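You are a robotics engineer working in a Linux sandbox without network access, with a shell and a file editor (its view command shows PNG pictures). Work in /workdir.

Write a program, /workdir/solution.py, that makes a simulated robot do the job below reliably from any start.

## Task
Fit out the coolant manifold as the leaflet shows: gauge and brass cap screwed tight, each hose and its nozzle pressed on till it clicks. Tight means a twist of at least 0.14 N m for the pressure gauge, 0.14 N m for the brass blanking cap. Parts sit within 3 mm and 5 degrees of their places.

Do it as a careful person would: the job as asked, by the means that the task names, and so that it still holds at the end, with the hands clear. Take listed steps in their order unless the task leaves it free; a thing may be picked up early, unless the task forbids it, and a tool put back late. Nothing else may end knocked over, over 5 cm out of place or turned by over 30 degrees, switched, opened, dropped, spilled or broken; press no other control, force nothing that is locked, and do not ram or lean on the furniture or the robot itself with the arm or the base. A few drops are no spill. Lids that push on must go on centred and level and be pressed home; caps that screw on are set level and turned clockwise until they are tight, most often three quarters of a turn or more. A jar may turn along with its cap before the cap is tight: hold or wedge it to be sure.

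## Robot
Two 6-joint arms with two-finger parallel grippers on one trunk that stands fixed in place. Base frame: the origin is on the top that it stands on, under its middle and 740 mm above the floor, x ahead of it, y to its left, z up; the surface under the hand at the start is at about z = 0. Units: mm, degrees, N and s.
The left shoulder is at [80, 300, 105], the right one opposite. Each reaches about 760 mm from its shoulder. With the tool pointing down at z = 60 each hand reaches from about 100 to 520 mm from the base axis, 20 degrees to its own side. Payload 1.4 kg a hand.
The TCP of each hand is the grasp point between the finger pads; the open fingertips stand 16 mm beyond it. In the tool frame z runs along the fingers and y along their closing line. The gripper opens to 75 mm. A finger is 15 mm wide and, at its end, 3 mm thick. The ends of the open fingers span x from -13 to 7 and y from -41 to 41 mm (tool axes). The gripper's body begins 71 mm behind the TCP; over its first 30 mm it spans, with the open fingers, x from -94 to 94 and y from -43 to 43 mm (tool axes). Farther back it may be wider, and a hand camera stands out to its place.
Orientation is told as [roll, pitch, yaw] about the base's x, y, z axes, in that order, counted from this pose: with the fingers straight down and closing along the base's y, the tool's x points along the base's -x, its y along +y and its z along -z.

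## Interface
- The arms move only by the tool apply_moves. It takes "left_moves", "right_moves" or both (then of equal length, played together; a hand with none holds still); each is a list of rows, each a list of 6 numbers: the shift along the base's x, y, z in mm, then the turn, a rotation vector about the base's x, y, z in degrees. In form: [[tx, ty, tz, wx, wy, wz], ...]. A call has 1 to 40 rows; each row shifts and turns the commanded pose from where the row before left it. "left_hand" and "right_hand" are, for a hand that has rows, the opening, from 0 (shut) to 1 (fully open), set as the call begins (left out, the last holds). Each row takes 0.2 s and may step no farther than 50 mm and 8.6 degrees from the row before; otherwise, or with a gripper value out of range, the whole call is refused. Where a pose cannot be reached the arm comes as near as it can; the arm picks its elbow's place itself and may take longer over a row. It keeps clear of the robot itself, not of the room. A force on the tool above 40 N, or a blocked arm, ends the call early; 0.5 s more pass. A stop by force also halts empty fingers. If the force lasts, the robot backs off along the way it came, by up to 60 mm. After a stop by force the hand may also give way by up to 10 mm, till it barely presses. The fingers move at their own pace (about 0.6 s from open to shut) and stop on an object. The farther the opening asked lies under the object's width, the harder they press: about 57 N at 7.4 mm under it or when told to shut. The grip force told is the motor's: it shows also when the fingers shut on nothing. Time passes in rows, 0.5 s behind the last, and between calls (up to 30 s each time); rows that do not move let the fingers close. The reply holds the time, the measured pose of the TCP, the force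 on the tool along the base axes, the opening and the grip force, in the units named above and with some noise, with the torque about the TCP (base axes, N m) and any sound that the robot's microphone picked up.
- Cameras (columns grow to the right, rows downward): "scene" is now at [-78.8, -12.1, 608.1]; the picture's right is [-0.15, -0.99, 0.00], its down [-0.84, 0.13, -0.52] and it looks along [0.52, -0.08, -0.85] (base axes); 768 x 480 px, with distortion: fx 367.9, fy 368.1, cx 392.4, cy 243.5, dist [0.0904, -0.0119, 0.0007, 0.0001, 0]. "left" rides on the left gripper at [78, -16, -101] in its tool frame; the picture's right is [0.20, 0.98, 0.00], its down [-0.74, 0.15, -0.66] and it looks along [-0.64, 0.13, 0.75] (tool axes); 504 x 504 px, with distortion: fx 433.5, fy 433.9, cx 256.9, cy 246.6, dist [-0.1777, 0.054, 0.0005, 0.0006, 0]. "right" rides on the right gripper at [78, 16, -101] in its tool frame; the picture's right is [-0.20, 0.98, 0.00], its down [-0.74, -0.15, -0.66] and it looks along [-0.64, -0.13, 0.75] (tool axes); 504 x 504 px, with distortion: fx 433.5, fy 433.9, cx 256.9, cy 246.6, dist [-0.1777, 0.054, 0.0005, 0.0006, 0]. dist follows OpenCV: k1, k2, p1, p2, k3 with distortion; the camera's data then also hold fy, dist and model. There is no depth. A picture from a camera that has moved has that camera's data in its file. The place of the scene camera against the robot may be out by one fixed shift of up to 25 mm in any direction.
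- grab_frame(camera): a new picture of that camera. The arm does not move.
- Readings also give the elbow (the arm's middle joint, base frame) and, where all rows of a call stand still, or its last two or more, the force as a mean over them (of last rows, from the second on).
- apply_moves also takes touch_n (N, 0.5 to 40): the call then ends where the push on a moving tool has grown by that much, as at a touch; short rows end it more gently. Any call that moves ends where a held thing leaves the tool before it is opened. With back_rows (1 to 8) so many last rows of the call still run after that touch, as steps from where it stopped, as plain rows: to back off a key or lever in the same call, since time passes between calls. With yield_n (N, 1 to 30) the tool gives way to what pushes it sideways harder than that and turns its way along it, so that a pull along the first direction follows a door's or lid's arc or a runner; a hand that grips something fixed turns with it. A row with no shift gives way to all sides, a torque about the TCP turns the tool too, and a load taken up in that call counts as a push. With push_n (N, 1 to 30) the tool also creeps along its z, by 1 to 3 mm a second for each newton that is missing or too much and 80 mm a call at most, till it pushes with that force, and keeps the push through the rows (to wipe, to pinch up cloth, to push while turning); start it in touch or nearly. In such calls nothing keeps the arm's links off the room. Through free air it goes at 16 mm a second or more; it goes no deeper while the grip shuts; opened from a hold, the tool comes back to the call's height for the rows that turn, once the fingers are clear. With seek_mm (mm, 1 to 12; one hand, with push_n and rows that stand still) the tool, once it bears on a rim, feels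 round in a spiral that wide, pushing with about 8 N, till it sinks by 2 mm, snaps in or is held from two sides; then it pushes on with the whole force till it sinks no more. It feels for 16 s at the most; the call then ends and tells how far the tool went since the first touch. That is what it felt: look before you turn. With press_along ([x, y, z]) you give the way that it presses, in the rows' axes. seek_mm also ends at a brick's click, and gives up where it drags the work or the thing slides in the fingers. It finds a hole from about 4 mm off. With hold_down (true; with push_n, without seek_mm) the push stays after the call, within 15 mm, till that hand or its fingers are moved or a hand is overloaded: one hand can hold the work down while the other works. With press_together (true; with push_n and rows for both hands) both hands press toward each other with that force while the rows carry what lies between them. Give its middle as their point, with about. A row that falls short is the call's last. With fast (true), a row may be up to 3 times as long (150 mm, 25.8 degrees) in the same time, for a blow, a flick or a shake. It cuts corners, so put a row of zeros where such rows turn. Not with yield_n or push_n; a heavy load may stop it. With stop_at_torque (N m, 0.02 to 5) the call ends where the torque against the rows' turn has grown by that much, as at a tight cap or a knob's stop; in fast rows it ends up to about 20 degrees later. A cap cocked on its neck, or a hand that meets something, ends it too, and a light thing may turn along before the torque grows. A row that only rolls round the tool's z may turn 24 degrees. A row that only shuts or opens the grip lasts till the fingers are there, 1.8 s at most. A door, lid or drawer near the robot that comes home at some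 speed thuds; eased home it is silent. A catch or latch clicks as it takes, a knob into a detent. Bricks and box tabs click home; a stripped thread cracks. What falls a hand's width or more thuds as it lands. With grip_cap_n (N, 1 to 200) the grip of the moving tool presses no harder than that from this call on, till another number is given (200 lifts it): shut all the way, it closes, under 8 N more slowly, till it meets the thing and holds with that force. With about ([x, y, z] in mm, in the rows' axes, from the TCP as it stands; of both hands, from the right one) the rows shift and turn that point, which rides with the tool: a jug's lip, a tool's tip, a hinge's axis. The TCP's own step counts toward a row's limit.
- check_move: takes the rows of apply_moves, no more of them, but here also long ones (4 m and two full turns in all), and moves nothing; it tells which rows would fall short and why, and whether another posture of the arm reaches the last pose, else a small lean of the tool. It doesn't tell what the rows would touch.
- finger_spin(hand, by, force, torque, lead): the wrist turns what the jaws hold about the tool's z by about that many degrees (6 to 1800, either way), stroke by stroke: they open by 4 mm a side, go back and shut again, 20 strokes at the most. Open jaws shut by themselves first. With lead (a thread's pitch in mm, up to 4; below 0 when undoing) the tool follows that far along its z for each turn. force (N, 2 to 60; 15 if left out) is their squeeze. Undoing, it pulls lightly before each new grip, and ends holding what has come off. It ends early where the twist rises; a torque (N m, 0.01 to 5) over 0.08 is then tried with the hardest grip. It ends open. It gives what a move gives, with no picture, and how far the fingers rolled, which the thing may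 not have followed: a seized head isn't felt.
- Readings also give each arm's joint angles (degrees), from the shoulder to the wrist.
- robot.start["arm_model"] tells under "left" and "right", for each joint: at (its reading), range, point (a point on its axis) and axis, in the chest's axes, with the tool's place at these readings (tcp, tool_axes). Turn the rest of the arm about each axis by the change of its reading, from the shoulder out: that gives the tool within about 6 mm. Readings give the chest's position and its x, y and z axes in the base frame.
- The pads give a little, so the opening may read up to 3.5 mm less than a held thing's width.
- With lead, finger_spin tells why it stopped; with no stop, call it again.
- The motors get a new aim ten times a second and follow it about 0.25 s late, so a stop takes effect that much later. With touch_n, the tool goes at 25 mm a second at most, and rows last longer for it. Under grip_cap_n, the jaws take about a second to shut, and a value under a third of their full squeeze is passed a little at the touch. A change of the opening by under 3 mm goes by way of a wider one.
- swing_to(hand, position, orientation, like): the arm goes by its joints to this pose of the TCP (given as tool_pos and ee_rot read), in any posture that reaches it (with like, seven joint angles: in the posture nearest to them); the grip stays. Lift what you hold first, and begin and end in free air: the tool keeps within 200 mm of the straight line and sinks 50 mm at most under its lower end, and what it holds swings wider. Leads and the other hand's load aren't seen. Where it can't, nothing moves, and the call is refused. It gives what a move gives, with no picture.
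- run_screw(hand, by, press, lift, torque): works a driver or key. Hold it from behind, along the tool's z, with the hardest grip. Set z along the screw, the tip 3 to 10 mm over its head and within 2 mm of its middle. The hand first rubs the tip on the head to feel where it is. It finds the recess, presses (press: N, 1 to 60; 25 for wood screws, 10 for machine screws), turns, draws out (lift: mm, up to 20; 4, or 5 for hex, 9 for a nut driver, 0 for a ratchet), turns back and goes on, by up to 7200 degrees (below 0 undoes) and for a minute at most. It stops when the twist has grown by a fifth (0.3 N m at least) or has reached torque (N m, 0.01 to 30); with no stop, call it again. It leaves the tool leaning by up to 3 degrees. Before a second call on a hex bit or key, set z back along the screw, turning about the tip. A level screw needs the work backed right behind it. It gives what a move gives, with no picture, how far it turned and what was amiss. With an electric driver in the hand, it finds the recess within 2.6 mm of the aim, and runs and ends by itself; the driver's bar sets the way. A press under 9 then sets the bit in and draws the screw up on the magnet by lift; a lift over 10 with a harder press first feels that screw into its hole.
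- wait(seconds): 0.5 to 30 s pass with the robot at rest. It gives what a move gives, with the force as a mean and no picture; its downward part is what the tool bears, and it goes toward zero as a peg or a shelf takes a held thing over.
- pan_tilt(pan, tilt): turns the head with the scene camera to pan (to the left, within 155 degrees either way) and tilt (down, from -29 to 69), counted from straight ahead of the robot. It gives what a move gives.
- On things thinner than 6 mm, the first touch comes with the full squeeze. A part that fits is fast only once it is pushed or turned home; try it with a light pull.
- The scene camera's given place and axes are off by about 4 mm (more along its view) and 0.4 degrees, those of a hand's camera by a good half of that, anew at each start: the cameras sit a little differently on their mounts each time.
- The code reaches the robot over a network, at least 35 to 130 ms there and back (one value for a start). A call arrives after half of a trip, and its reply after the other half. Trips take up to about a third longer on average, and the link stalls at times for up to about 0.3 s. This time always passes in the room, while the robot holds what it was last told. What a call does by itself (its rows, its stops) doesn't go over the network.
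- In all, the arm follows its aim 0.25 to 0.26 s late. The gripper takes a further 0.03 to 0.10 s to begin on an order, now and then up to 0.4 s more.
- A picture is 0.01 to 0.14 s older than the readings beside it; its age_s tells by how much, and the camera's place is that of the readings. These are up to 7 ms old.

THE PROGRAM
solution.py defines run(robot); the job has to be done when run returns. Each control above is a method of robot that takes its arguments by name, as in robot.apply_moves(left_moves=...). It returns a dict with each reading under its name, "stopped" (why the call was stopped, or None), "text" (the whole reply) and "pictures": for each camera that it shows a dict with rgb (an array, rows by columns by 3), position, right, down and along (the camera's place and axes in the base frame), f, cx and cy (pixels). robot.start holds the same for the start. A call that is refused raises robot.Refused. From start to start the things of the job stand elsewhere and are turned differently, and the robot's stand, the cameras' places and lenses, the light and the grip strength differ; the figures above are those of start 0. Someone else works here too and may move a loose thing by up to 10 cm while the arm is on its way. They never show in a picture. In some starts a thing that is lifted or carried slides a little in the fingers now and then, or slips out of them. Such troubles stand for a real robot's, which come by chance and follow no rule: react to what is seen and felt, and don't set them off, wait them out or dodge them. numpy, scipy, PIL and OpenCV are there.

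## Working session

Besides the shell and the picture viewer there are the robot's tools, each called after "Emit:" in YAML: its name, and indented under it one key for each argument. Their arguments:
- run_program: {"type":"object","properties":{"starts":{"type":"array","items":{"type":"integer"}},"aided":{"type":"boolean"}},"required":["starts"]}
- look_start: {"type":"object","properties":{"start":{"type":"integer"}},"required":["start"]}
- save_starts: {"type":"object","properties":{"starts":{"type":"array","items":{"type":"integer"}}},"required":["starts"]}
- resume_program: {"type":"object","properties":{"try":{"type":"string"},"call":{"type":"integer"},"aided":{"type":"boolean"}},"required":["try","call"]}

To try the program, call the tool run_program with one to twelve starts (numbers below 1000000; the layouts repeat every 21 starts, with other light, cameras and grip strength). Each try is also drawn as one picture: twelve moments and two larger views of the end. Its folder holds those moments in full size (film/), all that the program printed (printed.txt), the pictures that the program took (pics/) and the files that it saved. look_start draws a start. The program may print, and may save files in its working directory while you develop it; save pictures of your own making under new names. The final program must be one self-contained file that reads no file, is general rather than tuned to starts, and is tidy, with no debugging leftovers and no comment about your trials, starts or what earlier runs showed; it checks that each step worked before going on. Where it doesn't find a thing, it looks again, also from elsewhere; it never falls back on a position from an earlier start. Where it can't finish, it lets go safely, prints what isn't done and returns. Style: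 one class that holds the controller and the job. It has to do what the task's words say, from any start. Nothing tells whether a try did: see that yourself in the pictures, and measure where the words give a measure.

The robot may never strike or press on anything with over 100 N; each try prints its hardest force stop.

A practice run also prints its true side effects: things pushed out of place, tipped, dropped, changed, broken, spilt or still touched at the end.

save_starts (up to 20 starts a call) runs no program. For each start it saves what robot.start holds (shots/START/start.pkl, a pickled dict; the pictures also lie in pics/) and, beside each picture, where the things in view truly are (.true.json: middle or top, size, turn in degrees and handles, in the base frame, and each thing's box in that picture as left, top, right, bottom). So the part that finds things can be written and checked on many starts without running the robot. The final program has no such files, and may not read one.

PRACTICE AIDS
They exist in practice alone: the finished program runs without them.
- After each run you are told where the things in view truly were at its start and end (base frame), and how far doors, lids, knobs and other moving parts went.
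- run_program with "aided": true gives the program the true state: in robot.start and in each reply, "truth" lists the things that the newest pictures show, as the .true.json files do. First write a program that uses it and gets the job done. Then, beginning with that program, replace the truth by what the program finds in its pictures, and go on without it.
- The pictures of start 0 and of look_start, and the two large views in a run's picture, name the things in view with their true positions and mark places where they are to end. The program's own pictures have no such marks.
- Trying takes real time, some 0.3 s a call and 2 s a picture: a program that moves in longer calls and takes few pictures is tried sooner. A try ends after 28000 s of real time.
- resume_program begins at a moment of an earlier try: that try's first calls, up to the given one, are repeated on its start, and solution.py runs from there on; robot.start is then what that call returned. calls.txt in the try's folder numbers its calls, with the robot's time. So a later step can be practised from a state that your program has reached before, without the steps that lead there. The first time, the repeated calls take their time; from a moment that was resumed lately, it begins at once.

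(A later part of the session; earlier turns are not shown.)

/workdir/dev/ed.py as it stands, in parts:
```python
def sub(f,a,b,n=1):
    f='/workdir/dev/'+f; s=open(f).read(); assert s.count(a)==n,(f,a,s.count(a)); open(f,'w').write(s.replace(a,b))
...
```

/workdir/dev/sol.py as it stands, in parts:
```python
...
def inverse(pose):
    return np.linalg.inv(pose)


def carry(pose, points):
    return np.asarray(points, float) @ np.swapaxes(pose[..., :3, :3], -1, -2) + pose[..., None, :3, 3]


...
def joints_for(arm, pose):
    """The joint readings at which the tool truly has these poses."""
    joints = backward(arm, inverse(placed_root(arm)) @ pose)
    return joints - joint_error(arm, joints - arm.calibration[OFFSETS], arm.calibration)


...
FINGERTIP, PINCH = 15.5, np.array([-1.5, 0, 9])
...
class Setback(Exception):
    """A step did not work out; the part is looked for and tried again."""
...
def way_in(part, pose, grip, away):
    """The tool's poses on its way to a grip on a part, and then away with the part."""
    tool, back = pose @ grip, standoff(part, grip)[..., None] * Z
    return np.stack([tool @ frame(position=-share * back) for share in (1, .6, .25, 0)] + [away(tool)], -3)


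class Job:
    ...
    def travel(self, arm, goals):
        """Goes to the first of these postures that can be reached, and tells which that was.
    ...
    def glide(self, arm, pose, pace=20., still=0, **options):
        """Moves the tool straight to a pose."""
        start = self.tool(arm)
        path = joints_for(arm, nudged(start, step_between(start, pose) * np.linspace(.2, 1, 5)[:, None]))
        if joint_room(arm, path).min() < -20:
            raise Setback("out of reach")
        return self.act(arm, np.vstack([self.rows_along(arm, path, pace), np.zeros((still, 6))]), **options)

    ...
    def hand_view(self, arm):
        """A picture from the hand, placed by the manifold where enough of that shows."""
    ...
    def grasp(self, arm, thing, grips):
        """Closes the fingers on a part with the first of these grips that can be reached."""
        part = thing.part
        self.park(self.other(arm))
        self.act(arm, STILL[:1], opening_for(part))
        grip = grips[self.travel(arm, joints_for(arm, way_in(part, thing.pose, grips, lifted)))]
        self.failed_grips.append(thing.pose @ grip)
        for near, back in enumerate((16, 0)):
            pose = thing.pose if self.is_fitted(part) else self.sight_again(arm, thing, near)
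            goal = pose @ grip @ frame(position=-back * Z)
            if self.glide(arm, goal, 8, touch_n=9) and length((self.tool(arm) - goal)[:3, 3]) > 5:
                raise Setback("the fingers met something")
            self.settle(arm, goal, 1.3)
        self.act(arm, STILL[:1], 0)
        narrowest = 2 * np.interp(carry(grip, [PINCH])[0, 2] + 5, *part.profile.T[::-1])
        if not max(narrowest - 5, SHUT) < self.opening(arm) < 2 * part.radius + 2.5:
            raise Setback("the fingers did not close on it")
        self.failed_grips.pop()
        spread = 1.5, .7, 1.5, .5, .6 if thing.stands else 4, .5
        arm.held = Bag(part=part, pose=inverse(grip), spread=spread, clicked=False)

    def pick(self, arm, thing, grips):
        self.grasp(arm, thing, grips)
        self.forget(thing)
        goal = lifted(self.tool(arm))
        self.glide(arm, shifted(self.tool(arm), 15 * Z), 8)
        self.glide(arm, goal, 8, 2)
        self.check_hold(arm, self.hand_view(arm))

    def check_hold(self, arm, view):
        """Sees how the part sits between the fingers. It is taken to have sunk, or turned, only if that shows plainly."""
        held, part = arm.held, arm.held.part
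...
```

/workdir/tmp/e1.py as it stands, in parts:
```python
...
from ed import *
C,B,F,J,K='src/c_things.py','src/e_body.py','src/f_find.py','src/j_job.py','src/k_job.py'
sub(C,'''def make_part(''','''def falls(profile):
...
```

```bash
cd /workdir/dev; cat src/f_find.py; cat build.sh; cat ed.py; cat wrapper.py; cat sum.sh
```

```text
# ---------------------------------------------------------------- finding parts

FAMILIES = {"dial": [GAUGE], "case": [FALLEN_GAUGE], "metal": [CAP],
            "orange": [NEEDLE, SHOWER, WIDE], "blue": [LONG_HOSE, MEDIUM_HOSE, SHORT_HOSE]}
HIDDEN = -.125
STANDING, LEANING = np.array([5, 5, 1.5, .7, .7, .7]), np.array([5, 5, 3, 15, 15, 15])


def manifold_mask(view, blocks):
    """The pixels that these blocks of the manifold take up, with a margin for their blurred edge."""
    mask = np.zeros(view.depth.shape, np.uint8)
    for middle, half, height in blocks:
        corners = np.array([(*(middle + np.multiply(half, (x, y))), z) for x in (-1, 1) for y in (-1, 1) for z in (0, height)])
        if carry(inverse(view.pose), corners)[:, 2].min() > 10:
            cv2.fillConvexPoly(mask, cv2.convexHull(project(view, corners).round().astype(np.int32)), 1)
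    return cv2.dilate(mask, np.ones((3, 3))) > 0


def evidence_for(view, family):
    """From 1 where the family's colour shows to -1 where it does not; near 0 where that tells nothing."""
    colour = np.minimum(2.5 * cv2.GaussianBlur(view.maps[family], (0, 0), .6) - 1, 1)
    behind = manifold_mask(view, MANIFOLD_BLOCKS)
    alike = {"blue": False, "orange": manifold_mask(view, SPIGOT_BLOCKS)}.get(family, behind)
    return np.where((view.depth < FAR) | alike | behind & (colour < 0), HIDDEN, colour).astype(np.float32)


def middle_of(thing):
    return carry(thing.pose, [Z * thing.part.height / 2])[0]


def has_fallen(thing):
    return thing.pose[2, 2] < .9


def apart(thing, other):
    """Level distance of two things of one colour; endless if their colours differ."""
    return length((middle_of(thing) - middle_of(other))[:2]) if thing.part.colour == other.part.colour else np.inf


def is_nut(thing, others):
    """Whether what looks like the cap is just the brass nut of the fallen gauge."""
    return thing.part is CAP and any(other.sure and other.part is FALLEN_GAUGE
                                     and length((middle_of(thing) - middle_of(other))[:2]) < 30 for other in others)


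def agree(new, old):
    """Whether two close looks show the same, and the earlier one was sure or came from another side."""
    return (new.part is old.part and min(new.score, old.score) > 1.25 and new.pose[:3, 2] @ old.pose[:3, 2] > .96
            and length(middle_of(new) - middle_of(old)) < 5 and (old.sure or angle_between(new.sight, old.sight) > 25))


def rests(part):
    """The ways in which a part may rest: its rotation and the height of its middle. The cap may also be propped up."""
    half = part.height / 2
    tilts = [tilt for tilt in np.flatnonzero(np.bincount(part.falls_to) > 25) if tilt] + [30] * (part is CAP)
    ways = [(np.eye(3), half + .4 * LOW)] * (part is not FALLEN_GAUGE)
    for tilt in tilts:
        count = (24 if half > 20 else 12) if tilt < 180 else int(part is not CAP and part is not GAUGE)
        ways += [(turn(yaw * Z) @ turn(tilt * Y), part.foot[tilt] + half * np.cos(np.radians(tilt)))
                 for yaw in np.linspace(0, 360, count, endpoint=False)]
    return ways


def silhouette(view, part, pose, scale):
    """The part as a small mask, and the pixel of that mask's corner. A gauge's dial and case count against each other."""
    profile = part.profile[2:] if part is GAUGE else part.profile
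    rings = project(view, carry(pose, profile[:, None, :1] * circle(16) + profile[:, None, 1:] * Z)) * scale
    corner = np.floor(rings.min((0, 1))).astype(int) - 4
    width, height = np.minimum(np.ceil(rings.max((0, 1))).astype(int) + 5 - corner, 400)
    mask, (body, dial) = np.zeros((3 * height, 3 * width), np.float32), (-.4, 1) if part is GAUGE else (1, -.4)
    faces = [(band, body) for band in np.concatenate([rings[:-1], rings[1:]], 1)]
    if part.colour == "white" and carry(inverse(pose), [view.pose[:3, 3]])[0, 2] > part.height:
        faces.append((project(view, carry(pose, DIAL_RADIUS * circle(16) + part.height * Z)) * scale, dial))
    for pixels, value in faces:
        cv2.fillConvexPoly(mask, cv2.convexHull(np.round(3 * (pixels - corner) + 1).astype(np.int32)), value)
    return cv2.resize(mask, (width, height), interpolation=cv2.INTER_AREA), corner


def patch(image, corner, shape):
    return cv2.warpAffine(image, np.c_[np.eye(2), -corner], shape[::-1], flags=cv2.INTER_NEAREST)


def rim_of(mask):
    return cv2.dilate(mask, np.ones((5, 5))) - cv2.dilate(mask, np.ones((2, 2)))


def slide_template(view, evidence, seed, part, rest, scale):
    """Puts a resting part where, covering the seed pixel, it explains the most of the evidence."""
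    rotation, height = rest
    pixel, stands = seed / scale, abs(rotation[2, 2]) > .99
    for _ in range(2):
        pose = frame(rotation, at_height(view, pixel, height)[0] - rotation @ Z * part.height / 2)
        mask, corner = silhouette(view, part, pose, scale)
        size = np.array(mask.shape[::-1])
        sums = cv2.matchTemplate(patch(evidence, seed - size + 1, tuple(2 * size[::-1] - 1)), mask, cv2.TM_CCORR)
        sums[mask[::-1, ::-1] < .3] = -1e6
        _, gain, _, best = cv2.minMaxLoc(sums)
        shift = seed - size + 1 + best - corner
        pixel = pixel + shift / scale
    pose = frame(rotation, at_height(view, pixel, height)[0] - rotation @ Z * part.height / 2)
    return Bag(part=part, pose=pose, stands=stands, gain=gain * (1 if stands else .9), share=0, looks=[])


def grade(view, evidence, thing, scale):
    """Notes how much evidence a placed part explains, how well it is filled and how free its rim is."""
    mask, corner = silhouette(view, thing.part, thing.pose, scale)
    face, rim = mask.clip(0), (-mask).clip(0) if thing.part is GAUGE else rim_of(mask.clip(0))
    seen = patch(evidence, corner, mask.shape)
    shown = (seen != 0) & (seen != HIDDEN)
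    thing.gain, thing.shown = (seen * mask).sum(), (face * shown).sum() / max(face.sum(), 1)
    thing.fill, spill = ((seen * area * shown).sum() / max((area * shown).sum(), 1) for area in (face, rim))
    thing.match = (thing.fill - spill) / 2
    return cv2.dilate(face, np.ones((3, 3))) > .1, corner


def fit_part(view, part, pose, spread, reaches=(8, 5, 3, 2, 2)):
    """Fits a part's outline; it turns about its middle."""
    middle, camera = frame(position=Z * part.height / 2), inverse(view.pose)
    fit = fit_edges(view, lambda eye: part_edges(part, eye), lambda tried: camera @ tried @ inverse(middle),
                    pose @ middle, np.diag(np.array(spread, float) ** -2), reaches, bleed=.3)
    fit.pose = fit.pose @ inverse(middle)
    return fit


def fit_resting(view, thing, reaches=(8, 5, 3, 2, 2)):
    """Fits a loose part. One that stands is put on the bench or on a board, by its size and the ground round it."""
    part, pose = thing.part, thing.pose
    if thing.stands:
        thing.pose = fit_part(view, part, pose, (20, 20, 10, .5, .5, .5), reaches).pose
        middle, eye = middle_of(thing), view.pose[:3, 3]
        foot = middle - Z * part.height / 2
        ground = project(view, foot + (part.radius + 6) * circle(24)[circle(24) @ (eye - foot) > 0])
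        level = LOW * (foot[2] + 14 * (.45 - sample(view.maps["bench"], ground, .45).mean()) > LOW / 2)
        pose = shifted(thing.pose, (middle - eye) * (level - foot[2]) / min(middle[2] - eye[2], -40))
        reaches = (4, 3, 2, 2)
    fit = fit_part(view, part, pose, STANDING if thing.stands else LEANING, reaches)
    thing.pose, thing.share = fit.pose, fit.share


def orient_cap(view, thing):
    """The cap's outline is the same either way up, so it is turned over if its dark bore is at the wrong end."""
    facing = -unit(thing.sight) @ thing.pose[:3, 2]
    rings = np.array([5, 9.3])[:, None, None] * circle(24) + Z * CAP.height * (facing > 0)
    inner, outer = sample(view.maps["light"], project(view, carry(thing.pose, rings)))
    if (np.median(outer - inner) > .12) == (facing > 0):
        thing.pose = thing.pose @ frame(turn(180 * X), Z * CAP.height)
    thing.sure = thing.sure and abs(facing) > .3


def clarity(thing):
    """How plainly a fitted part shows. A full outline will do alone, as colours fade in the hand's shadow."""
    return max(thing.share + thing.match, 1.5 * thing.share)


def merit(thing, known, close):
    """How well a placed part explains a patch of colour; less if it lies, or is known to be elsewhere."""
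    elsewhere = any(old.sure and old.part is thing.part and apart(old, thing) > 45 for old in known)
    return thing.gain * (1 + thing.share) * (1 if thing.stands else .85 if close else .7) * (.85 if elsewhere else 1)


def find_parts(view, family, wanted, allowed, close, known=()):
    """Parts of one colour, the plainest first. In close pictures their outlines are fitted as well."""
    scale = .5 if close else 1
    evidence = cv2.resize(evidence_for(view, family), None, fx=scale, fy=scale, interpolation=cv2.INTER_AREA)
    blur = 5 * scale * view.lens[0, 0] * max(-view.pose[2, 2], .5) / view.pose[2, 3] * (2 if wanted[0].colour == "white" else 1)
    rows, columns = np.indices(evidence.shape)
    open_pixels = allowed[(rows / scale / 4).astype(int), (columns / scale / 4).astype(int)]
    found, untried = [], np.ones_like(open_pixels)
    for _ in range(10):
        left = np.maximum(evidence, 0) * open_pixels
        peaks = (cv2.GaussianBlur(left, (0, 0), blur) - cv2.GaussianBlur(left, (0, 0), 3 * blur)) * untried * (left > 0)
        _, peak, _, seed = cv2.minMaxLoc(peaks)
        if peak < .08:
            break
        tried = sorted((slide_template(view, evidence, np.array(seed), part, rest, scale)
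                        for part in wanted for rest in rests(part)), key=lambda thing: -thing.gain)[:5]
        for thing in tried:
            if close:
                fit_resting(view, thing)
            grade(view, evidence, thing, scale)
        best = max(tried, key=lambda thing: merit(thing, known, close))
        rival = max((merit(thing, known, close) for thing in tried if thing.part is not best.part), default=0)
        untried &= np.hypot(columns - seed[0], rows - seed[1]) > 3 * blur
        vague = best.shown <= .75 * (best.part is FALLEN_GAUGE) or close and best.part.colour == "white" and best.share < .5
        if best.match > .55 and not vague:
            mask, corner = grade(view, evidence, best, scale)
            evidence[patch(mask.astype(np.uint8), -corner, evidence.shape) > 0] = HIDDEN
            best.score, best.sight = best.share + best.match, middle_of(best) - view.pose[:3, 3]
            best.sure = (best.score > (1.3 if family in ("metal", "case") else 1.52) and best.shown > .7
                         and merit(best, known, close) > 1.1 * rival
                         and in_sight(view, carry(best.pose, np.outer([0, best.part.height + 5], Z)), 350).all())
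            if close and best.part is CAP:
                orient_cap(view, best)
            if best.part is GAUGE and not best.stands:
                best.part, best.sure = FALLEN_GAUGE, best.sure and has_fallen(best) and best.score > 1.7
            found.append(best)
    return found
cd /workdir; cat dev/src/[a-z]_*.py > dev/sol.py
def sub(f,a,b,n=1):
    f='/workdir/dev/'+f; s=open(f).read(); assert s.count(a)==n,(f,a,s.count(a)); open(f,'w').write(s.replace(a,b))
def method(f,name,text):
    """replaces a method (or a top-level function) by text"""
    import re
    f='/workdir/dev/'+f; s=open(f).read(); m=re.search(r'^( *)def '+name+r'\(',s,re.M); ind=m.group(1)
    e=re.search(r'\n\n+(?= {0,%d}\S)'%len(ind),s[m.start():]); end=m.start()+e.start()+1 if e else len(s)
    open(f,'w').write(s[:m.start()]+text.strip('\n')+'\n'+s[end:] if text else s[:m.start()]+s[end+1:])
import sys; sys.path.insert(0,'/workdir/dev')
from dbg import *
def run(robot): debug_run(robot)
# sum.sh RUN : short account of each try of a run
for d in $(ls -d /workdir/runs/$1 /workdir/runs/$1_* 2>/dev/null); do echo "#### $(basename $d) $(tail -1 $d/log.txt) slid $(grep -c SLID $d/log.txt)"; grep -h "SETBACK\|GONE\|Error\|REMOVAL\|leant\|force" $d/log.txt | sed "s/('true', //; s/ nozzle//; s/SETBACK Setback//; s/ t [0-9].* o / /" | cut -c1-130 | uniq -c | head -${2:-14}; grep -h "TIGHT" $d/log.txt | cut -d' ' -f3 | xargs echo turned; grep -h AXIS $d/log.txt | sed "s/('true', //; s/ nozzle//; s/AXIS //; s/\.0//g; s/, -*[0-9]*)$//" | tail -3 | xargs -d'\n' echo; tail -1 $d/printed.txt; done
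```

```bash
cd /workdir/dev; rm -rf ../tmp/src_040; cp -r src ../tmp/src_040; cp sol.py ../tmp/sol_040.py; python3 - <<'E'
from ed import *
sub('src/k_job.py','''        grip = grips[self.travel(arm, joints_for(arm, way_in(part, thing.pose, grips, lifted)))]
        self.failed_grips.append(thing.pose @ grip)
''','''        self.failed_grips.append(thing.pose @ grips[0])
        grip = grips[self.travel(arm, joints_for(arm, way_in(part, thing.pose, grips, lifted)))]
        self.failed_grips[-1] = thing.pose @ grip
''')
sub('src/k_job.py','''        self.glide(arm, goal, 8, 2)
        self.check_hold(arm, self.hand_view(arm))
''','''        self.glide(arm, goal, 8, 2)
        self.check_hold(arm, self.hand_view(arm))
        if carry(inverse(arm.held.pose), [PINCH])[0, 2] > thing.part.height:
            raise Setback("it has slid and hangs by its top")
''')
E
sh build.sh; python3 -c "import sol"; cp wrapper.py ../solution.py
```

```text
(no output)
```

Emit:
run_program:
  starts: [68,92,93,94,95,96,97,98,99,100,101,102]
  aided: true

```text
start 68: the program ran to its end; ended at 1004 s after 601 calls; force stops 0; side effects: none; picture: runs/041_start68/film.png
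truly, at the start (base frame, mm): pressure gauge middle [89.0, -47.0, 17.0], turned 144.0 degrees; brass blanking cap middle [119.0, -108.0, 8.0], turned -84.0 degrees; long coolant hose middle [374.0, -33.0, 63.0], turned -89.0 degrees; medium coolant hose middle [320.0, -34.0, 49.0], turned -89.0 degrees; short coolant hose middle [443.0, 69.0, 25.0], turned 100.0 degrees; needle nozzle middle [359.0, -113.0, 20.0], turned 88.0 degrees; shower nozzle middle [371.0, -352.0, 16.0], turned 122.0 degrees; wide nozzle middle [348.0, -188.0, 14.0], turned 2.0 degrees; coolant manifold leaflet middle [540.0, -238.0, 133.0], turned -84.0 degrees; yellow collet middle [369.0, 182.0, 23.0], turned -90.0 degrees; blue collet middle [313.0, 182.0, 23.0], turned -90.0 degrees; tool holder leaflet middle [539.0, 400.0, 133.0], turned -90.0 degrees; ball stylus middle [369.0, 128.0, 47.0], turned -90.0 degrees; spot drill middle [313.0, 128.0, 43.0], turned -90.0 degrees; blue collet middle [257.0, 182.0, 23.0], turned -90.0 degrees; nozzle peg board middle [290.0, -425.0, 9.0], turned -90.0 degrees
truly, at the end (base frame, mm): pressure gauge middle [290.0, -120.0, 51.0], turned -146.0 degrees; brass blanking cap middle [290.0, -320.0, 42.0], turned -89.0 degrees; long coolant hose middle [290.0, -220.0, 89.0], turned -148.0 degrees; medium coolant hose middle [290.0, -178.0, 75.0], turned -159.0 degrees; short coolant hose middle [290.0, -262.0, 61.0], turned 118.0 degrees; needle nozzle middle [290.0, -220.0, 154.0], turned 1.0 degrees; shower nozzle middle [290.0, -178.0, 122.0], turned 152.0 degrees; wide nozzle middle [290.0, -262.0, 92.0], turned 172.0 degrees; tool holder leaflet middle [539.0, 400.0, 133.0], turned -90.0 degrees; blue collet middle [313.0, 182.0, 23.0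], turned -90.0 degrees; yellow collet middle [369.0, 182.0, 23.0], turned -90.0 degrees; ball stylus middle [369.0, 128.0, 47.0], turned -90.0 degrees; spot drill middle [313.0, 128.0, 43.0], turned -90.0 degrees; blue collet middle [257.0, 182.0, 23.0], turned -90.0 degrees; coolant manifold leaflet middle [540.0, -238.0, 133.0], turned -84.0 degrees; engraving point middle [257.0, 128.0, 42.0], turned -90.0 degrees
Setback in fit: the move was stopped: stopped in row 7 (right hand): the held thing left the tool; the commanded pose is now the measured one
Setback in fit: no free way
Setback in fit: no free way
The manifold is fitted out.

start 92: the program ran to its end; ended at 752 s after 500 calls; force stops 0; side effects: none; picture: runs/041_start92/film.png
truly, at the start (base frame, mm): pressure gauge middle [426.0, -109.0, 17.0], turned -109.0 degrees; brass blanking cap middle [240.0, -246.0, 8.0], turned 65.0 degrees; long coolant hose middle [532.0, 121.0, 63.0], turned -76.0 degrees; medium coolant hose middle [480.0, 108.0, 49.0], turned -76.0 degrees; short coolant hose middle [210.0, -75.0, 25.0], turned 147.0 degrees; needle nozzle middle [412.0, -167.0, 20.0], turned 18.0 degrees; shower nozzle middle [224.0, -149.0, 16.0], turned -69.0 degrees; wide nozzle middle [288.0, -205.0, 14.0], turned -86.0 degrees; yellow collet middle [419.0, 282.0, 23.0], turned -90.0 degrees; blue collet middle [363.0, 282.0, 23.0], turned -90.0 degrees; ball stylus middle [419.0, 228.0, 47.0], turned -90.0 degrees; spot drill middle [363.0, 228.0, 43.0], turned -90.0 degrees; blue collet middle [307.0, 282.0, 23.0], turned -90.0 degrees; collet block middle [335.0, 255.0, 9.0], turned -90.0 degrees; nozzle peg board middle [340.0, -325.0, 9.0], turned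 -90.0 degrees; engraving point middle [307.0, 228.0, 42.0], turned -90.0 degrees
truly, at the end (base frame, mm): pressure gauge middle [340.0, -20.0, 51.0], turned 115.0 degrees; brass blanking cap middle [340.0, -220.0, 42.0], turned 105.0 degrees; long coolant hose middle [340.0, -120.0, 89.0], turned -76.0 degrees; medium coolant hose middle [340.0, -78.0, 75.0], turned -116.0 degrees; short coolant hose middle [340.0, -162.0, 61.0], turned 107.0 degrees; needle nozzle middle [340.0, -120.0, 154.0], turned -12.0 degrees; shower nozzle middle [340.0, -78.0, 122.0], turned -119.0 degrees; wide nozzle middle [340.0, -162.0, 92.0], turned 4.0 degrees; spot drill middle [363.0, 228.0, 43.0], turned -90.0 degrees; ball stylus middle [419.0, 228.0, 47.0], turned -90.0 degrees; engraving point middle [307.0, 228.0, 42.0], turned -90.0 degrees; edge finder middle [251.0, 228.0, 45.0], turned -90.0 degrees; blue collet middle [363.0, 282.0, 23.0], turned -90.0 degrees; blue collet middle [307.0, 282.0, 23.0], turned -90.0 degrees; yellow collet middle [419.0, 282.0, 23.0], turned -90.0 degrees; yellow collet middle [251.0, 282.0, 23.0], turned -90.0 degrees
The manifold is fitted out.

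start 93: the program ran to its end; ended at 696 s after 438 calls; force stops 0; side effects: none; picture: runs/041_start93/film.png
truly, at the start (base frame, mm): pressure gauge middle [231.0, -99.0, 17.0], turned -81.0 degrees; brass blanking cap middle [166.0, -169.0, 8.0], turned 58.0 degrees; long coolant hose middle [493.0, 56.0, 63.0], turned -105.0 degrees; medium coolant hose middle [441.0, 70.0, 49.0], turned -105.0 degrees; short coolant hose middle [106.0, -85.0, 25.0], turned -33.0 degrees; needle nozzle middle [254.0, -308.0, 20.0], turned 128.0 degrees; shower nozzle middle [433.0, -176.0, 16.0], turned 88.0 degrees; wide nozzle middle [273.0, -258.0, 14.0], turned 42.0 degrees; yellow collet middle [419.0, 232.0, 23.0], turned -90.0 degrees; blue collet middle [363.0, 232.0, 23.0], turned -90.0 degrees; blue collet middle [307.0, 232.0, 23.0], turned -90.0 degrees; ball stylus middle [419.0, 178.0, 47.0], turned -90.0 degrees; spot drill middle [363.0, 178.0, 43.0], turned -90.0 degrees; collet block middle [335.0, 205.0, 9.0], turned -90.0 degrees; nozzle peg board middle [340.0, -375.0, 9.0], turned -90.0 degrees; engraving point middle [307.0, 178.0, 42.0], turned -90.0 degrees
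truly, at the end (base frame, mm): pressure gauge middle [340.0, -70.0, 51.0], turned -11.0 degrees; brass blanking cap middle [340.0, -270.0, 42.0], turned 97.0 degrees; long coolant hose middle [340.0, -170.0, 89.0], turned -105.0 degrees; medium coolant hose middle [340.0, -128.0, 75.0], turned 136.0 degrees; short coolant hose middle [340.0, -212.0, 61.0], turned 15.0 degrees; needle nozzle middle [340.0, -170.0, 154.0], turned 68.0 degrees; shower nozzle middle [340.0, -128.0, 122.0], turned -133.0 degrees; wide nozzle middle [340.0, -212.0, 92.0], turned 72.0 degrees; nozzle peg board middle [340.0, -375.0, 9.0], turned -90.0 degrees; coolant manifold leaflet middle [619.0, -214.0, 133.0], turned -89.0 degrees; spot drill middle [363.0, 178.0, 43.0], turned -90.0 degrees; edge finder middle [251.0, 178.0, 45.0], turned -90.0 degrees; blue collet middle [307.0, 232.0, 23.0], turned -90.0 degrees; engraving point middle [307.0, 178.0, 42.0], turned -90.0 degrees; blue collet middle [363.0, 232.0, 23.0], turned -90.0 degrees; ball stylus middle [419.0, 178.0, 47.0], turned -90.0 degrees
The manifold is fitted out.

start 94: the program ran to its end; ended at 775 s after 490 calls; force stops 0; side effects: none; picture: runs/041_start94/film.png
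truly, at the start (base frame, mm): pressure gauge middle [248.0, -170.0, 17.0], turned 132.0 degrees; brass blanking cap middle [432.0, -255.0, 8.0], turned -123.0 degrees; long coolant hose middle [407.0, -5.0, 63.0], turned -84.0 degrees; medium coolant hose middle [354.0, -10.0, 49.0], turned -84.0 degrees; short coolant hose middle [279.0, -113.0, 25.0], turned 159.0 degrees; needle nozzle middle [173.0, -326.0, 20.0], turned 169.0 degrees; shower nozzle middle [296.0, -509.0, 16.0], turned 5.0 degrees; yellow collet middle [419.0, 182.0, 23.0], turned -90.0 degrees; blue collet middle [363.0, 182.0, 23.0], turned -90.0 degrees; blue collet middle [307.0, 182.0, 23.0], turned -90.0 degrees; knurled collet nut middle [255.0, 289.0, 11.0], turned -90.0 degrees; nozzle peg board middle [340.0, -425.0, 9.0], turned -90.0 degrees; ball stylus middle [419.0, 128.0, 47.0], turned -90.0 degrees; spot drill middle [363.0, 128.0, 43.0], turned -90.0 degrees; collet block middle [335.0, 155.0, 9.0], turned -90.0 degrees; yellow collet middle [251.0, 182.0, 23.0], turned -90.0 degrees
truly, at the end (base frame, mm): pressure gauge middle [340.0, -120.0, 51.0], turned 122.0 degrees; brass blanking cap middle [340.0, -320.0, 42.0], turned -141.0 degrees; long coolant hose middle [340.0, -220.0, 89.0], turned -143.0 degrees; medium coolant hose middle [340.0, -178.0, 75.0], turned 126.0 degrees; short coolant hose middle [340.0, -262.0, 61.0], turned 159.0 degrees; needle nozzle middle [340.0, -220.0, 154.0], turned -81.0 degrees; shower nozzle middle [340.0, -178.0, 122.0], turned 56.0 degrees; wide nozzle middle [340.0, -262.0, 92.0], turned 152.0 degrees; blue collet middle [363.0, 182.0, 23.0], turned -90.0 degrees; blue collet middle [307.0, 182.0, 23.0], turned -90.0 degrees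; knurled collet nut middle [255.0, 289.0, 11.0], turned -90.0 degrees; spot drill middle [363.0, 128.0, 43.0], turned -90.0 degrees; edge finder middle [251.0, 128.0, 45.0], turned -90.0 degrees; engraving point middle [307.0, 128.0, 42.0], turned -90.0 degrees; yellow collet middle [419.0, 182.0, 23.0], turned -90.0 degrees; yellow collet middle [251.0, 182.0, 23.0], turned -90.0 degrees
Setback in fit: it is not where it was
The manifold is fitted out.

start 95: the program ran to its end; ended at 767 s after 465 calls; force stops 0; side effects: none; picture: runs/041_start95/film.png
truly, at the start (base frame, mm): pressure gauge middle [214.0, 326.0, 17.0], turned -147.0 degrees; brass blanking cap middle [205.0, 155.0, 8.0], turned -7.0 degrees; long coolant hose middle [525.0, 251.0, 63.0], turned -149.0 degrees; medium coolant hose middle [497.0, 297.0, 49.0], turned -149.0 degrees; short coolant hose middle [407.0, 164.0, 25.0], turned -82.0 degrees; needle nozzle middle [344.0, 142.0, 20.0], turned -92.0 degrees; shower nozzle middle [345.0, 64.0, 16.0], turned 120.0 degrees; wide nozzle middle [135.0, -72.0, 14.0], turned 79.0 degrees; hose peg board middle [482.0, 320.0, 9.0], turned -149.0 degrees; engraving point middle [520.0, 439.0, 42.0], turned -135.0 degrees; spot drill middle [559.0, 400.0, 43.0], turned -135.0 degrees; edge finder middle [480.0, 479.0, 45.0], turned -135.0 degrees; ball stylus middle [599.0, 360.0, 47.0], turned -135.0 degrees; collet block middle [559.0, 438.0, 9.0], turned -135.0 degrees; blue collet middle [558.0, 477.0, 23.0], turned -135.0 degrees; yellow collet middle [518.0, 517.0, 23.0], turned -135.0 degrees
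truly, at the end (base frame, mm): pressure gauge middle [368.0, 240.0, 51.0], turned -146.0 degrees; brass blanking cap middle [226.0, 99.0, 42.0], turned 152.0 degrees; long coolant hose middle [297.0, 170.0, 89.0], turned 92.0 degrees; medium coolant hose middle [327.0, 199.0, 75.0], turned 133.0 degrees; short coolant hose middle [267.0, 140.0, 61.0], turned -91.0 degrees; needle nozzle middle [297.0, 169.0, 154.0], turned -152.0 degrees; shower nozzle middle [327.0, 200.0, 122.0], turned 159.0 degrees; wide nozzle middle [267.0, 140.0, 92.0], turned -36.0 degrees
The manifold is fitted out.

start 96: the program ran to its end; ended at 760 s after 495 calls; force stops 0; side effects: none; picture: runs/041_start96/film.png
truly, at the start (base frame, mm): pressure gauge middle [173.0, -213.0, 17.0], turned 75.0 degrees; brass blanking cap middle [354.0, -356.0, 13.0], turned -81.0 degrees; long coolant hose middle [403.0, -13.0, 63.0], turned -90.0 degrees; medium coolant hose middle [349.0, -13.0, 49.0], turned -90.0 degrees; short coolant hose middle [242.0, -209.0, 25.0], turned 88.0 degrees; needle nozzle middle [419.0, -203.0, 20.0], turned -172.0 degrees; shower nozzle middle [258.0, -503.0, 16.0], turned -48.0 degrees; yellow collet middle [419.0, 182.0, 23.0], turned -90.0 degrees; blue collet middle [363.0, 182.0, 23.0], turned -90.0 degrees; blue collet middle [307.0, 182.0, 23.0], turned -90.0 degrees; knurled collet nut middle [255.0, 289.0, 11.0], turned -90.0 degrees; nozzle peg board middle [339.0, -412.0, 9.0], turned -89.0 degrees; knurled collet nut middle [255.0, 363.0, 11.0], turned -90.0 degrees; ball stylus middle [419.0, 128.0, 47.0], turned -90.0 degrees; spot drill middle [363.0, 128.0, 43.0], turned -90.0 degrees; collet block middle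 [335.0, 155.0, 9.0], turned -90.0 degrees
truly, at the end (base frame, mm): pressure gauge middle [340.0, -120.0, 51.0], turned 173.0 degrees; brass blanking cap middle [340.0, -320.0, 42.0], turned -105.0 degrees; long coolant hose middle [340.0, -220.0, 89.0], turned -90.0 degrees; medium coolant hose middle [340.0, -178.0, 75.0], turned -179.0 degrees; short coolant hose middle [340.0, -262.0, 61.0], turned 87.0 degrees; needle nozzle middle [340.0, -220.0, 154.0], turned -72.0 degrees; shower nozzle middle [340.0, -178.0, 122.0], turned 53.0 degrees; wide nozzle middle [340.0, -262.0, 92.0], turned 156.0 degrees; blue collet middle [307.0, 182.0, 23.0], turned -90.0 degrees; blue collet middle [363.0, 182.0, 23.0], turned -90.0 degrees; knurled collet nut middle [255.0, 289.0, 11.0], turned -90.0 degrees; spot drill middle [363.0, 128.0, 43.0], turned -90.0 degrees; edge finder middle [251.0, 128.0, 45.0], turned -90.0 degrees; coolant manifold leaflet middle [590.0, -250.0, 133.0], turned -82.0 degrees; knurled collet nut middle [255.0, 363.0, 11.0], turned -90.0 degrees; engraving point middle [307.0, 128.0, 42.0], turned -90.0 degrees
Setback in fit: it is not where it was
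Setback in fit: it slipped out of the fingers
The manifold is fitted out.

start 97: the program ran to its end; ended at 853 s after 524 calls; force stops 0; side effects: none; picture: runs/041_start97/film.png
truly, at the start (base frame, mm): pressure gauge middle [306.0, -220.0, 17.0], turned 111.0 degrees; brass blanking cap middle [129.0, 13.0, 8.0], turned -8.0 degrees; long coolant hose middle [382.0, 121.0, 63.0], turned -90.0 degrees; medium coolant hose middle [328.0, 121.0, 49.0], turned -90.0 degrees; short coolant hose middle [365.0, -121.0, 25.0], turned -54.0 degrees; needle nozzle middle [285.0, -233.0, 6.0], turned 134.0 degrees; wide nozzle middle [322.0, -286.0, 24.0], turned -40.0 degrees; ball stylus middle [319.0, 228.0, 47.0], turned -90.0 degrees; yellow collet middle [319.0, 282.0, 23.0], turned -90.0 degrees; spot drill middle [263.0, 228.0, 43.0], turned -90.0 degrees; blue collet middle [263.0, 282.0, 23.0], turned -90.0 degrees; hose peg board middle [301.0, 121.0, 9.0], turned -90.0 degrees; nozzle peg board middle [268.0, -306.0, 9.0], turned -91.0 degrees; coolant manifold leaflet middle [508.0, -156.0, 133.0], turned -92.0 degrees; collet block middle [235.0, 255.0, 9.0], turned -90.0 degrees; engraving point middle [207.0, 228.0, 42.0], turned -90.0 degrees
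truly, at the end (base frame, mm): pressure gauge middle [240.0, -20.0, 51.0], turned -150.0 degrees; brass blanking cap middle [240.0, -220.0, 42.0], turned 57.0 degrees; long coolant hose middle [240.0, -120.0, 89.0], turned -89.0 degrees; medium coolant hose middle [240.0, -78.0, 75.0], turned -111.0 degrees; short coolant hose middle [240.0, -162.0, 61.0], turned -65.0 degrees; needle nozzle middle [240.0, -120.0, 154.0], turned -119.0 degrees; shower nozzle middle [240.0, -78.0, 122.0], turned 174.0 degrees; wide nozzle middle [240.0, -162.0, 92.0], turned 19.0 degrees; ball stylus middle [319.0, 228.0, 47.0], turned -90.0 degrees; spot drill middle [263.0, 228.0, 43.0], turned -90.0 degrees; yellow collet middle [319.0, 282.0, 23.0], turned -90.0 degrees; blue collet middle [263.0, 282.0, 23.0], turned -90.0 degrees; coolant manifold leaflet middle [508.0, -156.0, 133.0], turned -92.0 degrees; engraving point middle [207.0, 228.0, 42.0], turned -90.0 degrees; tool holder leaflet middle [489.0, 500.0, 133.0], turned -90.0 degrees; blue collet middle [207.0, 282.0, 23.0], turned -90.0 degrees
Setback in fit: it is not where it was
The manifold is fitted out.

start 98: the program ran to its end; ended at 782 s after 500 calls; force stops 0; side effects: none; picture: runs/041_start98/film.png
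truly, at the start (base frame, mm): pressure gauge middle [433.0, -264.0, 17.0], turned 11.0 degrees; long coolant hose middle [366.0, -28.0, 63.0], turned -118.0 degrees; medium coolant hose middle [319.0, -3.0, 49.0], turned -118.0 degrees; short coolant hose middle [423.0, -161.0, 25.0], turned 123.0 degrees; needle nozzle middle [223.0, -220.0, 20.0], turned 109.0 degrees; shower nozzle middle [284.0, -318.0, 16.0], turned 69.0 degrees; wide nozzle middle [249.0, -117.0, 14.0], turned 86.0 degrees; yellow collet middle [419.0, 182.0, 23.0], turned -90.0 degrees; blue collet middle [363.0, 182.0, 23.0], turned -90.0 degrees; blue collet middle [307.0, 182.0, 23.0], turned -90.0 degrees; coolant manifold leaflet middle [574.0, -293.0, 133.0], turned -91.0 degrees; knurled collet nut middle [255.0, 289.0, 11.0], turned -90.0 degrees; nozzle peg board middle [340.0, -425.0, 9.0], turned -90.0 degrees; ball stylus middle [419.0, 128.0, 47.0], turned -90.0 degrees; spot drill middle [363.0, 128.0, 43.0], turned -90.0 degrees; collet block middle [335.0, 155.0, 9.0], turned -90.0 degrees
truly, at the end (base frame, mm): pressure gauge middle [340.0, -120.0, 51.0], turned -109.0 degrees; brass blanking cap middle [340.0, -320.0, 42.0], turned 58.0 degrees; long coolant hose middle [340.0, -220.0, 89.0], turned 173.0 degrees; medium coolant hose middle [340.0, -178.0, 75.0], turned 173.0 degrees; short coolant hose middle [340.0, -262.0, 61.0], turned -116.0 degrees; needle nozzle middle [340.0, -220.0, 154.0], turned 20.0 degrees; shower nozzle middle [340.0, -178.0, 122.0], turned 149.0 degrees; wide nozzle middle [340.0, -262.0, 92.0], turned 176.0 degrees; coolant manifold leaflet middle [574.0, -293.0, 133.0], turned -91.0 degrees; blue collet middle [307.0, 182.0,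 23.0], turned -90.0 degrees; blue collet middle [363.0, 182.0, 23.0], turned -90.0 degrees; spot drill middle [363.0, 128.0, 43.0], turned -90.0 degrees; knurled collet nut middle [255.0, 289.0, 11.0], turned -90.0 degrees; edge finder middle [251.0, 128.0, 45.0], turned -90.0 degrees; nozzle peg board middle [340.0, -425.0, 9.0], turned -90.0 degrees; engraving point middle [307.0, 128.0, 42.0], turned -90.0 degrees
The manifold is fitted out.

start 99: the program ran to its end; ended at 744 s after 453 calls; force stops 0; side effects: none; picture: runs/041_start99/film.png
truly, at the start (base frame, mm): pressure gauge middle [426.0, -250.0, 17.0], turned -97.0 degrees; brass blanking cap middle [253.0, -231.0, 8.0], turned 29.0 degrees; long coolant hose middle [529.0, -11.0, 63.0], turned -94.0 degrees; medium coolant hose middle [475.0, -7.0, 49.0], turned -94.0 degrees; short coolant hose middle [58.0, -117.0, 25.0], turned 95.0 degrees; needle nozzle middle [270.0, -186.0, 20.0], turned -134.0 degrees; shower nozzle middle [258.0, -311.0, 16.0], turned -46.0 degrees; wide nozzle middle [183.0, -239.0, 14.0], turned -67.0 degrees; yellow collet middle [419.0, 182.0, 23.0], turned -90.0 degrees; blue collet middle [363.0, 182.0, 23.0], turned -90.0 degrees; blue collet middle [307.0, 182.0, 23.0], turned -90.0 degrees; knurled collet nut middle [255.0, 289.0, 11.0], turned -90.0 degrees; nozzle peg board middle [340.0, -425.0, 9.0], turned -90.0 degrees; ball stylus middle [419.0, 128.0, 47.0], turned -90.0 degrees; spot drill middle [363.0, 128.0, 43.0], turned -90.0 degrees; knurled collet nut middle [255.0, 363.0, 11.0], turned -90.0 degrees
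truly, at the end (base frame, mm): pressure gauge middle [340.0, -120.0, 51.0], turned 43.0 degrees; brass blanking cap middle [340.0, -320.0, 42.0], turned 9.0 degrees; long coolant hose middle [340.0, -220.0, 89.0], turned -94.0 degrees; medium coolant hose middle [340.0, -178.0, 75.0], turned -124.0 degrees; short coolant hose middle [340.0, -262.0, 61.0], turned 36.0 degrees; needle nozzle middle [340.0, -220.0, 154.0], turned 147.0 degrees; shower nozzle middle [340.0, -178.0, 122.0], turned 63.0 degrees; wide nozzle middle [340.0, -262.0, 92.0], turned -67.0 degrees; coolant manifold leaflet middle [588.0, -287.0, 133.0], turned -92.0 degrees; blue collet middle [363.0, 182.0, 23.0], turned -90.0 degrees; blue collet middle [307.0, 182.0, 23.0], turned -90.0 degrees; spot drill middle [363.0, 128.0, 43.0], turned -90.0 degrees; knurled collet nut middle [255.0, 289.0, 11.0], turned -90.0 degrees; yellow collet middle [419.0, 182.0, 23.0], turned -90.0 degrees; edge finder middle [251.0, 128.0, 45.0], turned -90.0 degrees; engraving point middle [307.0, 128.0, 42.0], turned -90.0 degrees
The manifold is fitted out.

start 100: the program ran to its end; ended at 730 s after 479 calls; force stops 0; side effects: none; picture: runs/041_start100/film.png
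truly, at the start (base frame, mm): pressure gauge middle [244.0, -305.0, 17.0], turned -77.0 degrees; brass blanking cap middle [176.0, -198.0, 8.0], turned -137.0 degrees; long coolant hose middle [289.0, -11.0, 63.0], turned -73.0 degrees; medium coolant hose middle [238.0, -27.0, 49.0], turned -73.0 degrees; short coolant hose middle [417.0, 14.0, 25.0], turned -98.0 degrees; needle nozzle middle [251.0, -198.0, 20.0], turned -84.0 degrees; shower nozzle middle [275.0, -518.0, 16.0], turned 24.0 degrees; yellow collet middle [419.0, 182.0, 23.0], turned -90.0 degrees; blue collet middle [363.0, 182.0, 23.0], turned -90.0 degrees; blue collet middle [307.0, 182.0, 23.0], turned -90.0 degrees; knurled collet nut middle [255.0, 289.0, 11.0], turned -90.0 degrees; nozzle peg board middle [340.0, -425.0, 9.0], turned -90.0 degrees; ball stylus middle [419.0, 128.0, 47.0], turned -90.0 degrees; spot drill middle [363.0, 128.0, 43.0], turned -90.0 degrees; collet block middle [335.0, 155.0, 9.0], turned -90.0 degrees; yellow collet middle [251.0, 182.0, 23.0], turned -90.0 degrees
truly, at the end (base frame, mm): pressure gauge middle [340.0, -120.0, 51.0], turned -47.0 degrees; brass blanking cap middle [340.0, -320.0, 42.0], turned -96.0 degrees; long coolant hose middle [340.0, -220.0, 89.0], turned 169.0 degrees; medium coolant hose middle [340.0, -178.0, 75.0], turned 168.0 degrees; short coolant hose middle [340.0, -262.0, 61.0], turned -118.0 degrees; needle nozzle middle [340.0, -220.0, 154.0], turned -134.0 degrees; shower nozzle middle [340.0, -178.0, 122.0], turned 64.0 degrees; wide nozzle middle [340.0, -262.0, 92.0], turned 68.0 degrees; coolant manifold leaflet middle [597.0, -232.0, 133.0], turned -94.0 degrees; blue collet middle [307.0, 182.0, 23.0],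 turned -90.0 degrees; blue collet middle [363.0, 182.0, 23.0], turned -90.0 degrees; spot drill middle [363.0, 128.0, 43.0], turned -90.0 degrees; knurled collet nut middle [255.0, 289.0, 11.0], turned -90.0 degrees; edge finder middle [251.0, 128.0, 45.0], turned -90.0 degrees; engraving point middle [307.0, 128.0, 42.0], turned -90.0 degrees; nozzle peg board middle [340.0, -425.0, 9.0], turned -90.0 degrees
The manifold is fitted out.

start 101: the program ran to its end; ended at 803 s after 500 calls; force stops 0; side effects: none; picture: runs/041_start101/film.png
truly, at the start (base frame, mm): pressure gauge middle [311.0, 330.0, 17.0], turned -108.0 degrees; brass blanking cap middle [233.0, 277.0, 8.0], turned 93.0 degrees; long coolant hose middle [520.0, 325.0, 63.0], turned -121.0 degrees; medium coolant hose middle [474.0, 353.0, 49.0], turned -121.0 degrees; needle nozzle middle [389.0, 164.0, 20.0], turned -169.0 degrees; shower nozzle middle [149.0, 178.0, 16.0], turned -125.0 degrees; wide nozzle middle [-8.0, 196.0, 14.0], turned 106.0 degrees; hose peg board middle [451.0, 367.0, 9.0], turned -121.0 degrees; engraving point middle [520.0, 439.0, 42.0], turned -135.0 degrees; spot drill middle [559.0, 400.0, 43.0], turned -135.0 degrees; edge finder middle [480.0, 479.0, 45.0], turned -135.0 degrees; ball stylus middle [599.0, 360.0, 47.0], turned -135.0 degrees; collet block middle [559.0, 438.0, 9.0], turned -135.0 degrees; yellow collet middle [518.0, 517.0, 23.0], turned -135.0 degrees; coolant manifold leaflet middle [471.0, 23.0, 133.0], turned -133.0 degrees; yellow collet middle [637.0, 398.0, 23.0], turned -135.0 degrees
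truly, at the end (base frame, mm): pressure gauge middle [368.0, 240.0, 51.0], turned -87.0 degrees; brass blanking cap middle [226.0, 99.0, 42.0], turned 83.0 degrees; long coolant hose middle [297.0, 170.0, 89.0], turned 120.0 degrees; medium coolant hose middle [327.0, 199.0, 75.0], turned -151.0 degrees; short coolant hose middle [267.0, 140.0, 61.0], turned -109.0 degrees; needle nozzle middle [297.0, 170.0, 154.0], turned 132.0 degrees; shower nozzle middle [327.0, 199.0, 122.0], turned -104.0 degrees; wide nozzle middle [267.0, 140.0, 92.0], turned -159.0 degrees
Setback in fit: no free way
Setback in fit: no free way
The manifold is fitted out.

start 102: the program ran to its end; ended at 819 s after 506 calls; force stops 0; side effects: none; picture: runs/041_start102/film.png
truly, at the start (base frame, mm): pressure gauge middle [428.0, -287.0, 17.0], turned -58.0 degrees; brass blanking cap middle [137.0, -271.0, 8.0], turned 148.0 degrees; long coolant hose middle [357.0, -46.0, 63.0], turned -111.0 degrees; medium coolant hose middle [306.0, -27.0, 49.0], turned -111.0 degrees; short coolant hose middle [273.0, -292.0, 25.0], turned 94.0 degrees; needle nozzle middle [249.0, -128.0, 20.0], turned 88.0 degrees; shower nozzle middle [292.0, -520.0, 16.0], turned 144.0 degrees; yellow collet middle [419.0, 182.0, 23.0], turned -90.0 degrees; blue collet middle [363.0, 182.0, 23.0], turned -90.0 degrees; blue collet middle [307.0, 182.0, 23.0], turned -90.0 degrees; knurled collet nut middle [255.0, 289.0, 11.0], turned -90.0 degrees; nozzle peg board middle [340.0, -425.0, 9.0], turned -90.0 degrees; ball stylus middle [419.0, 128.0, 47.0], turned -90.0 degrees; spot drill middle [363.0, 128.0, 43.0], turned -90.0 degrees; knurled collet nut middle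 [255.0, 363.0, 11.0], turned -90.0 degrees; collet block middle [335.0, 155.0, 9.0], turned -90.0 degrees
truly, at the end (base frame, mm): pressure gauge middle [340.0, -120.0, 51.0], turned -149.0 degrees; brass blanking cap middle [340.0, -320.0, 42.0], turned -153.0 degrees; long coolant hose middle [340.0, -220.0, 89.0], turned -161.0 degrees; medium coolant hose middle [340.0, -178.0, 75.0], turned -172.0 degrees; short coolant hose middle [340.0, -262.0, 61.0], turned 104.0 degrees; needle nozzle middle [340.0, -220.0, 154.0], turned 138.0 degrees; shower nozzle middle [340.0, -178.0, 122.0], turned -6.0 degrees; wide nozzle middle [340.0, -262.0, 92.0], turned 168.0 degrees; coolant manifold leaflet middle [595.0, -291.0, 133.0], turned -92.0 degrees; blue collet middle [363.0, 182.0, 23.0], turned -90.0 degrees; blue collet middle [307.0, 182.0, 23.0], turned -90.0 degrees; spot drill middle [363.0, 128.0, 43.0], turned -90.0 degrees; knurled collet nut middle [255.0, 289.0, 11.0], turned -90.0 degrees; edge finder middle [251.0, 128.0, 45.0], turned -90.0 degrees; engraving point middle [307.0, 128.0, 42.0], turned -90.0 degrees; yellow collet middle [419.0, 182.0, 23.0], turned -90.0 degrees
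The manifold is fitted out.
```

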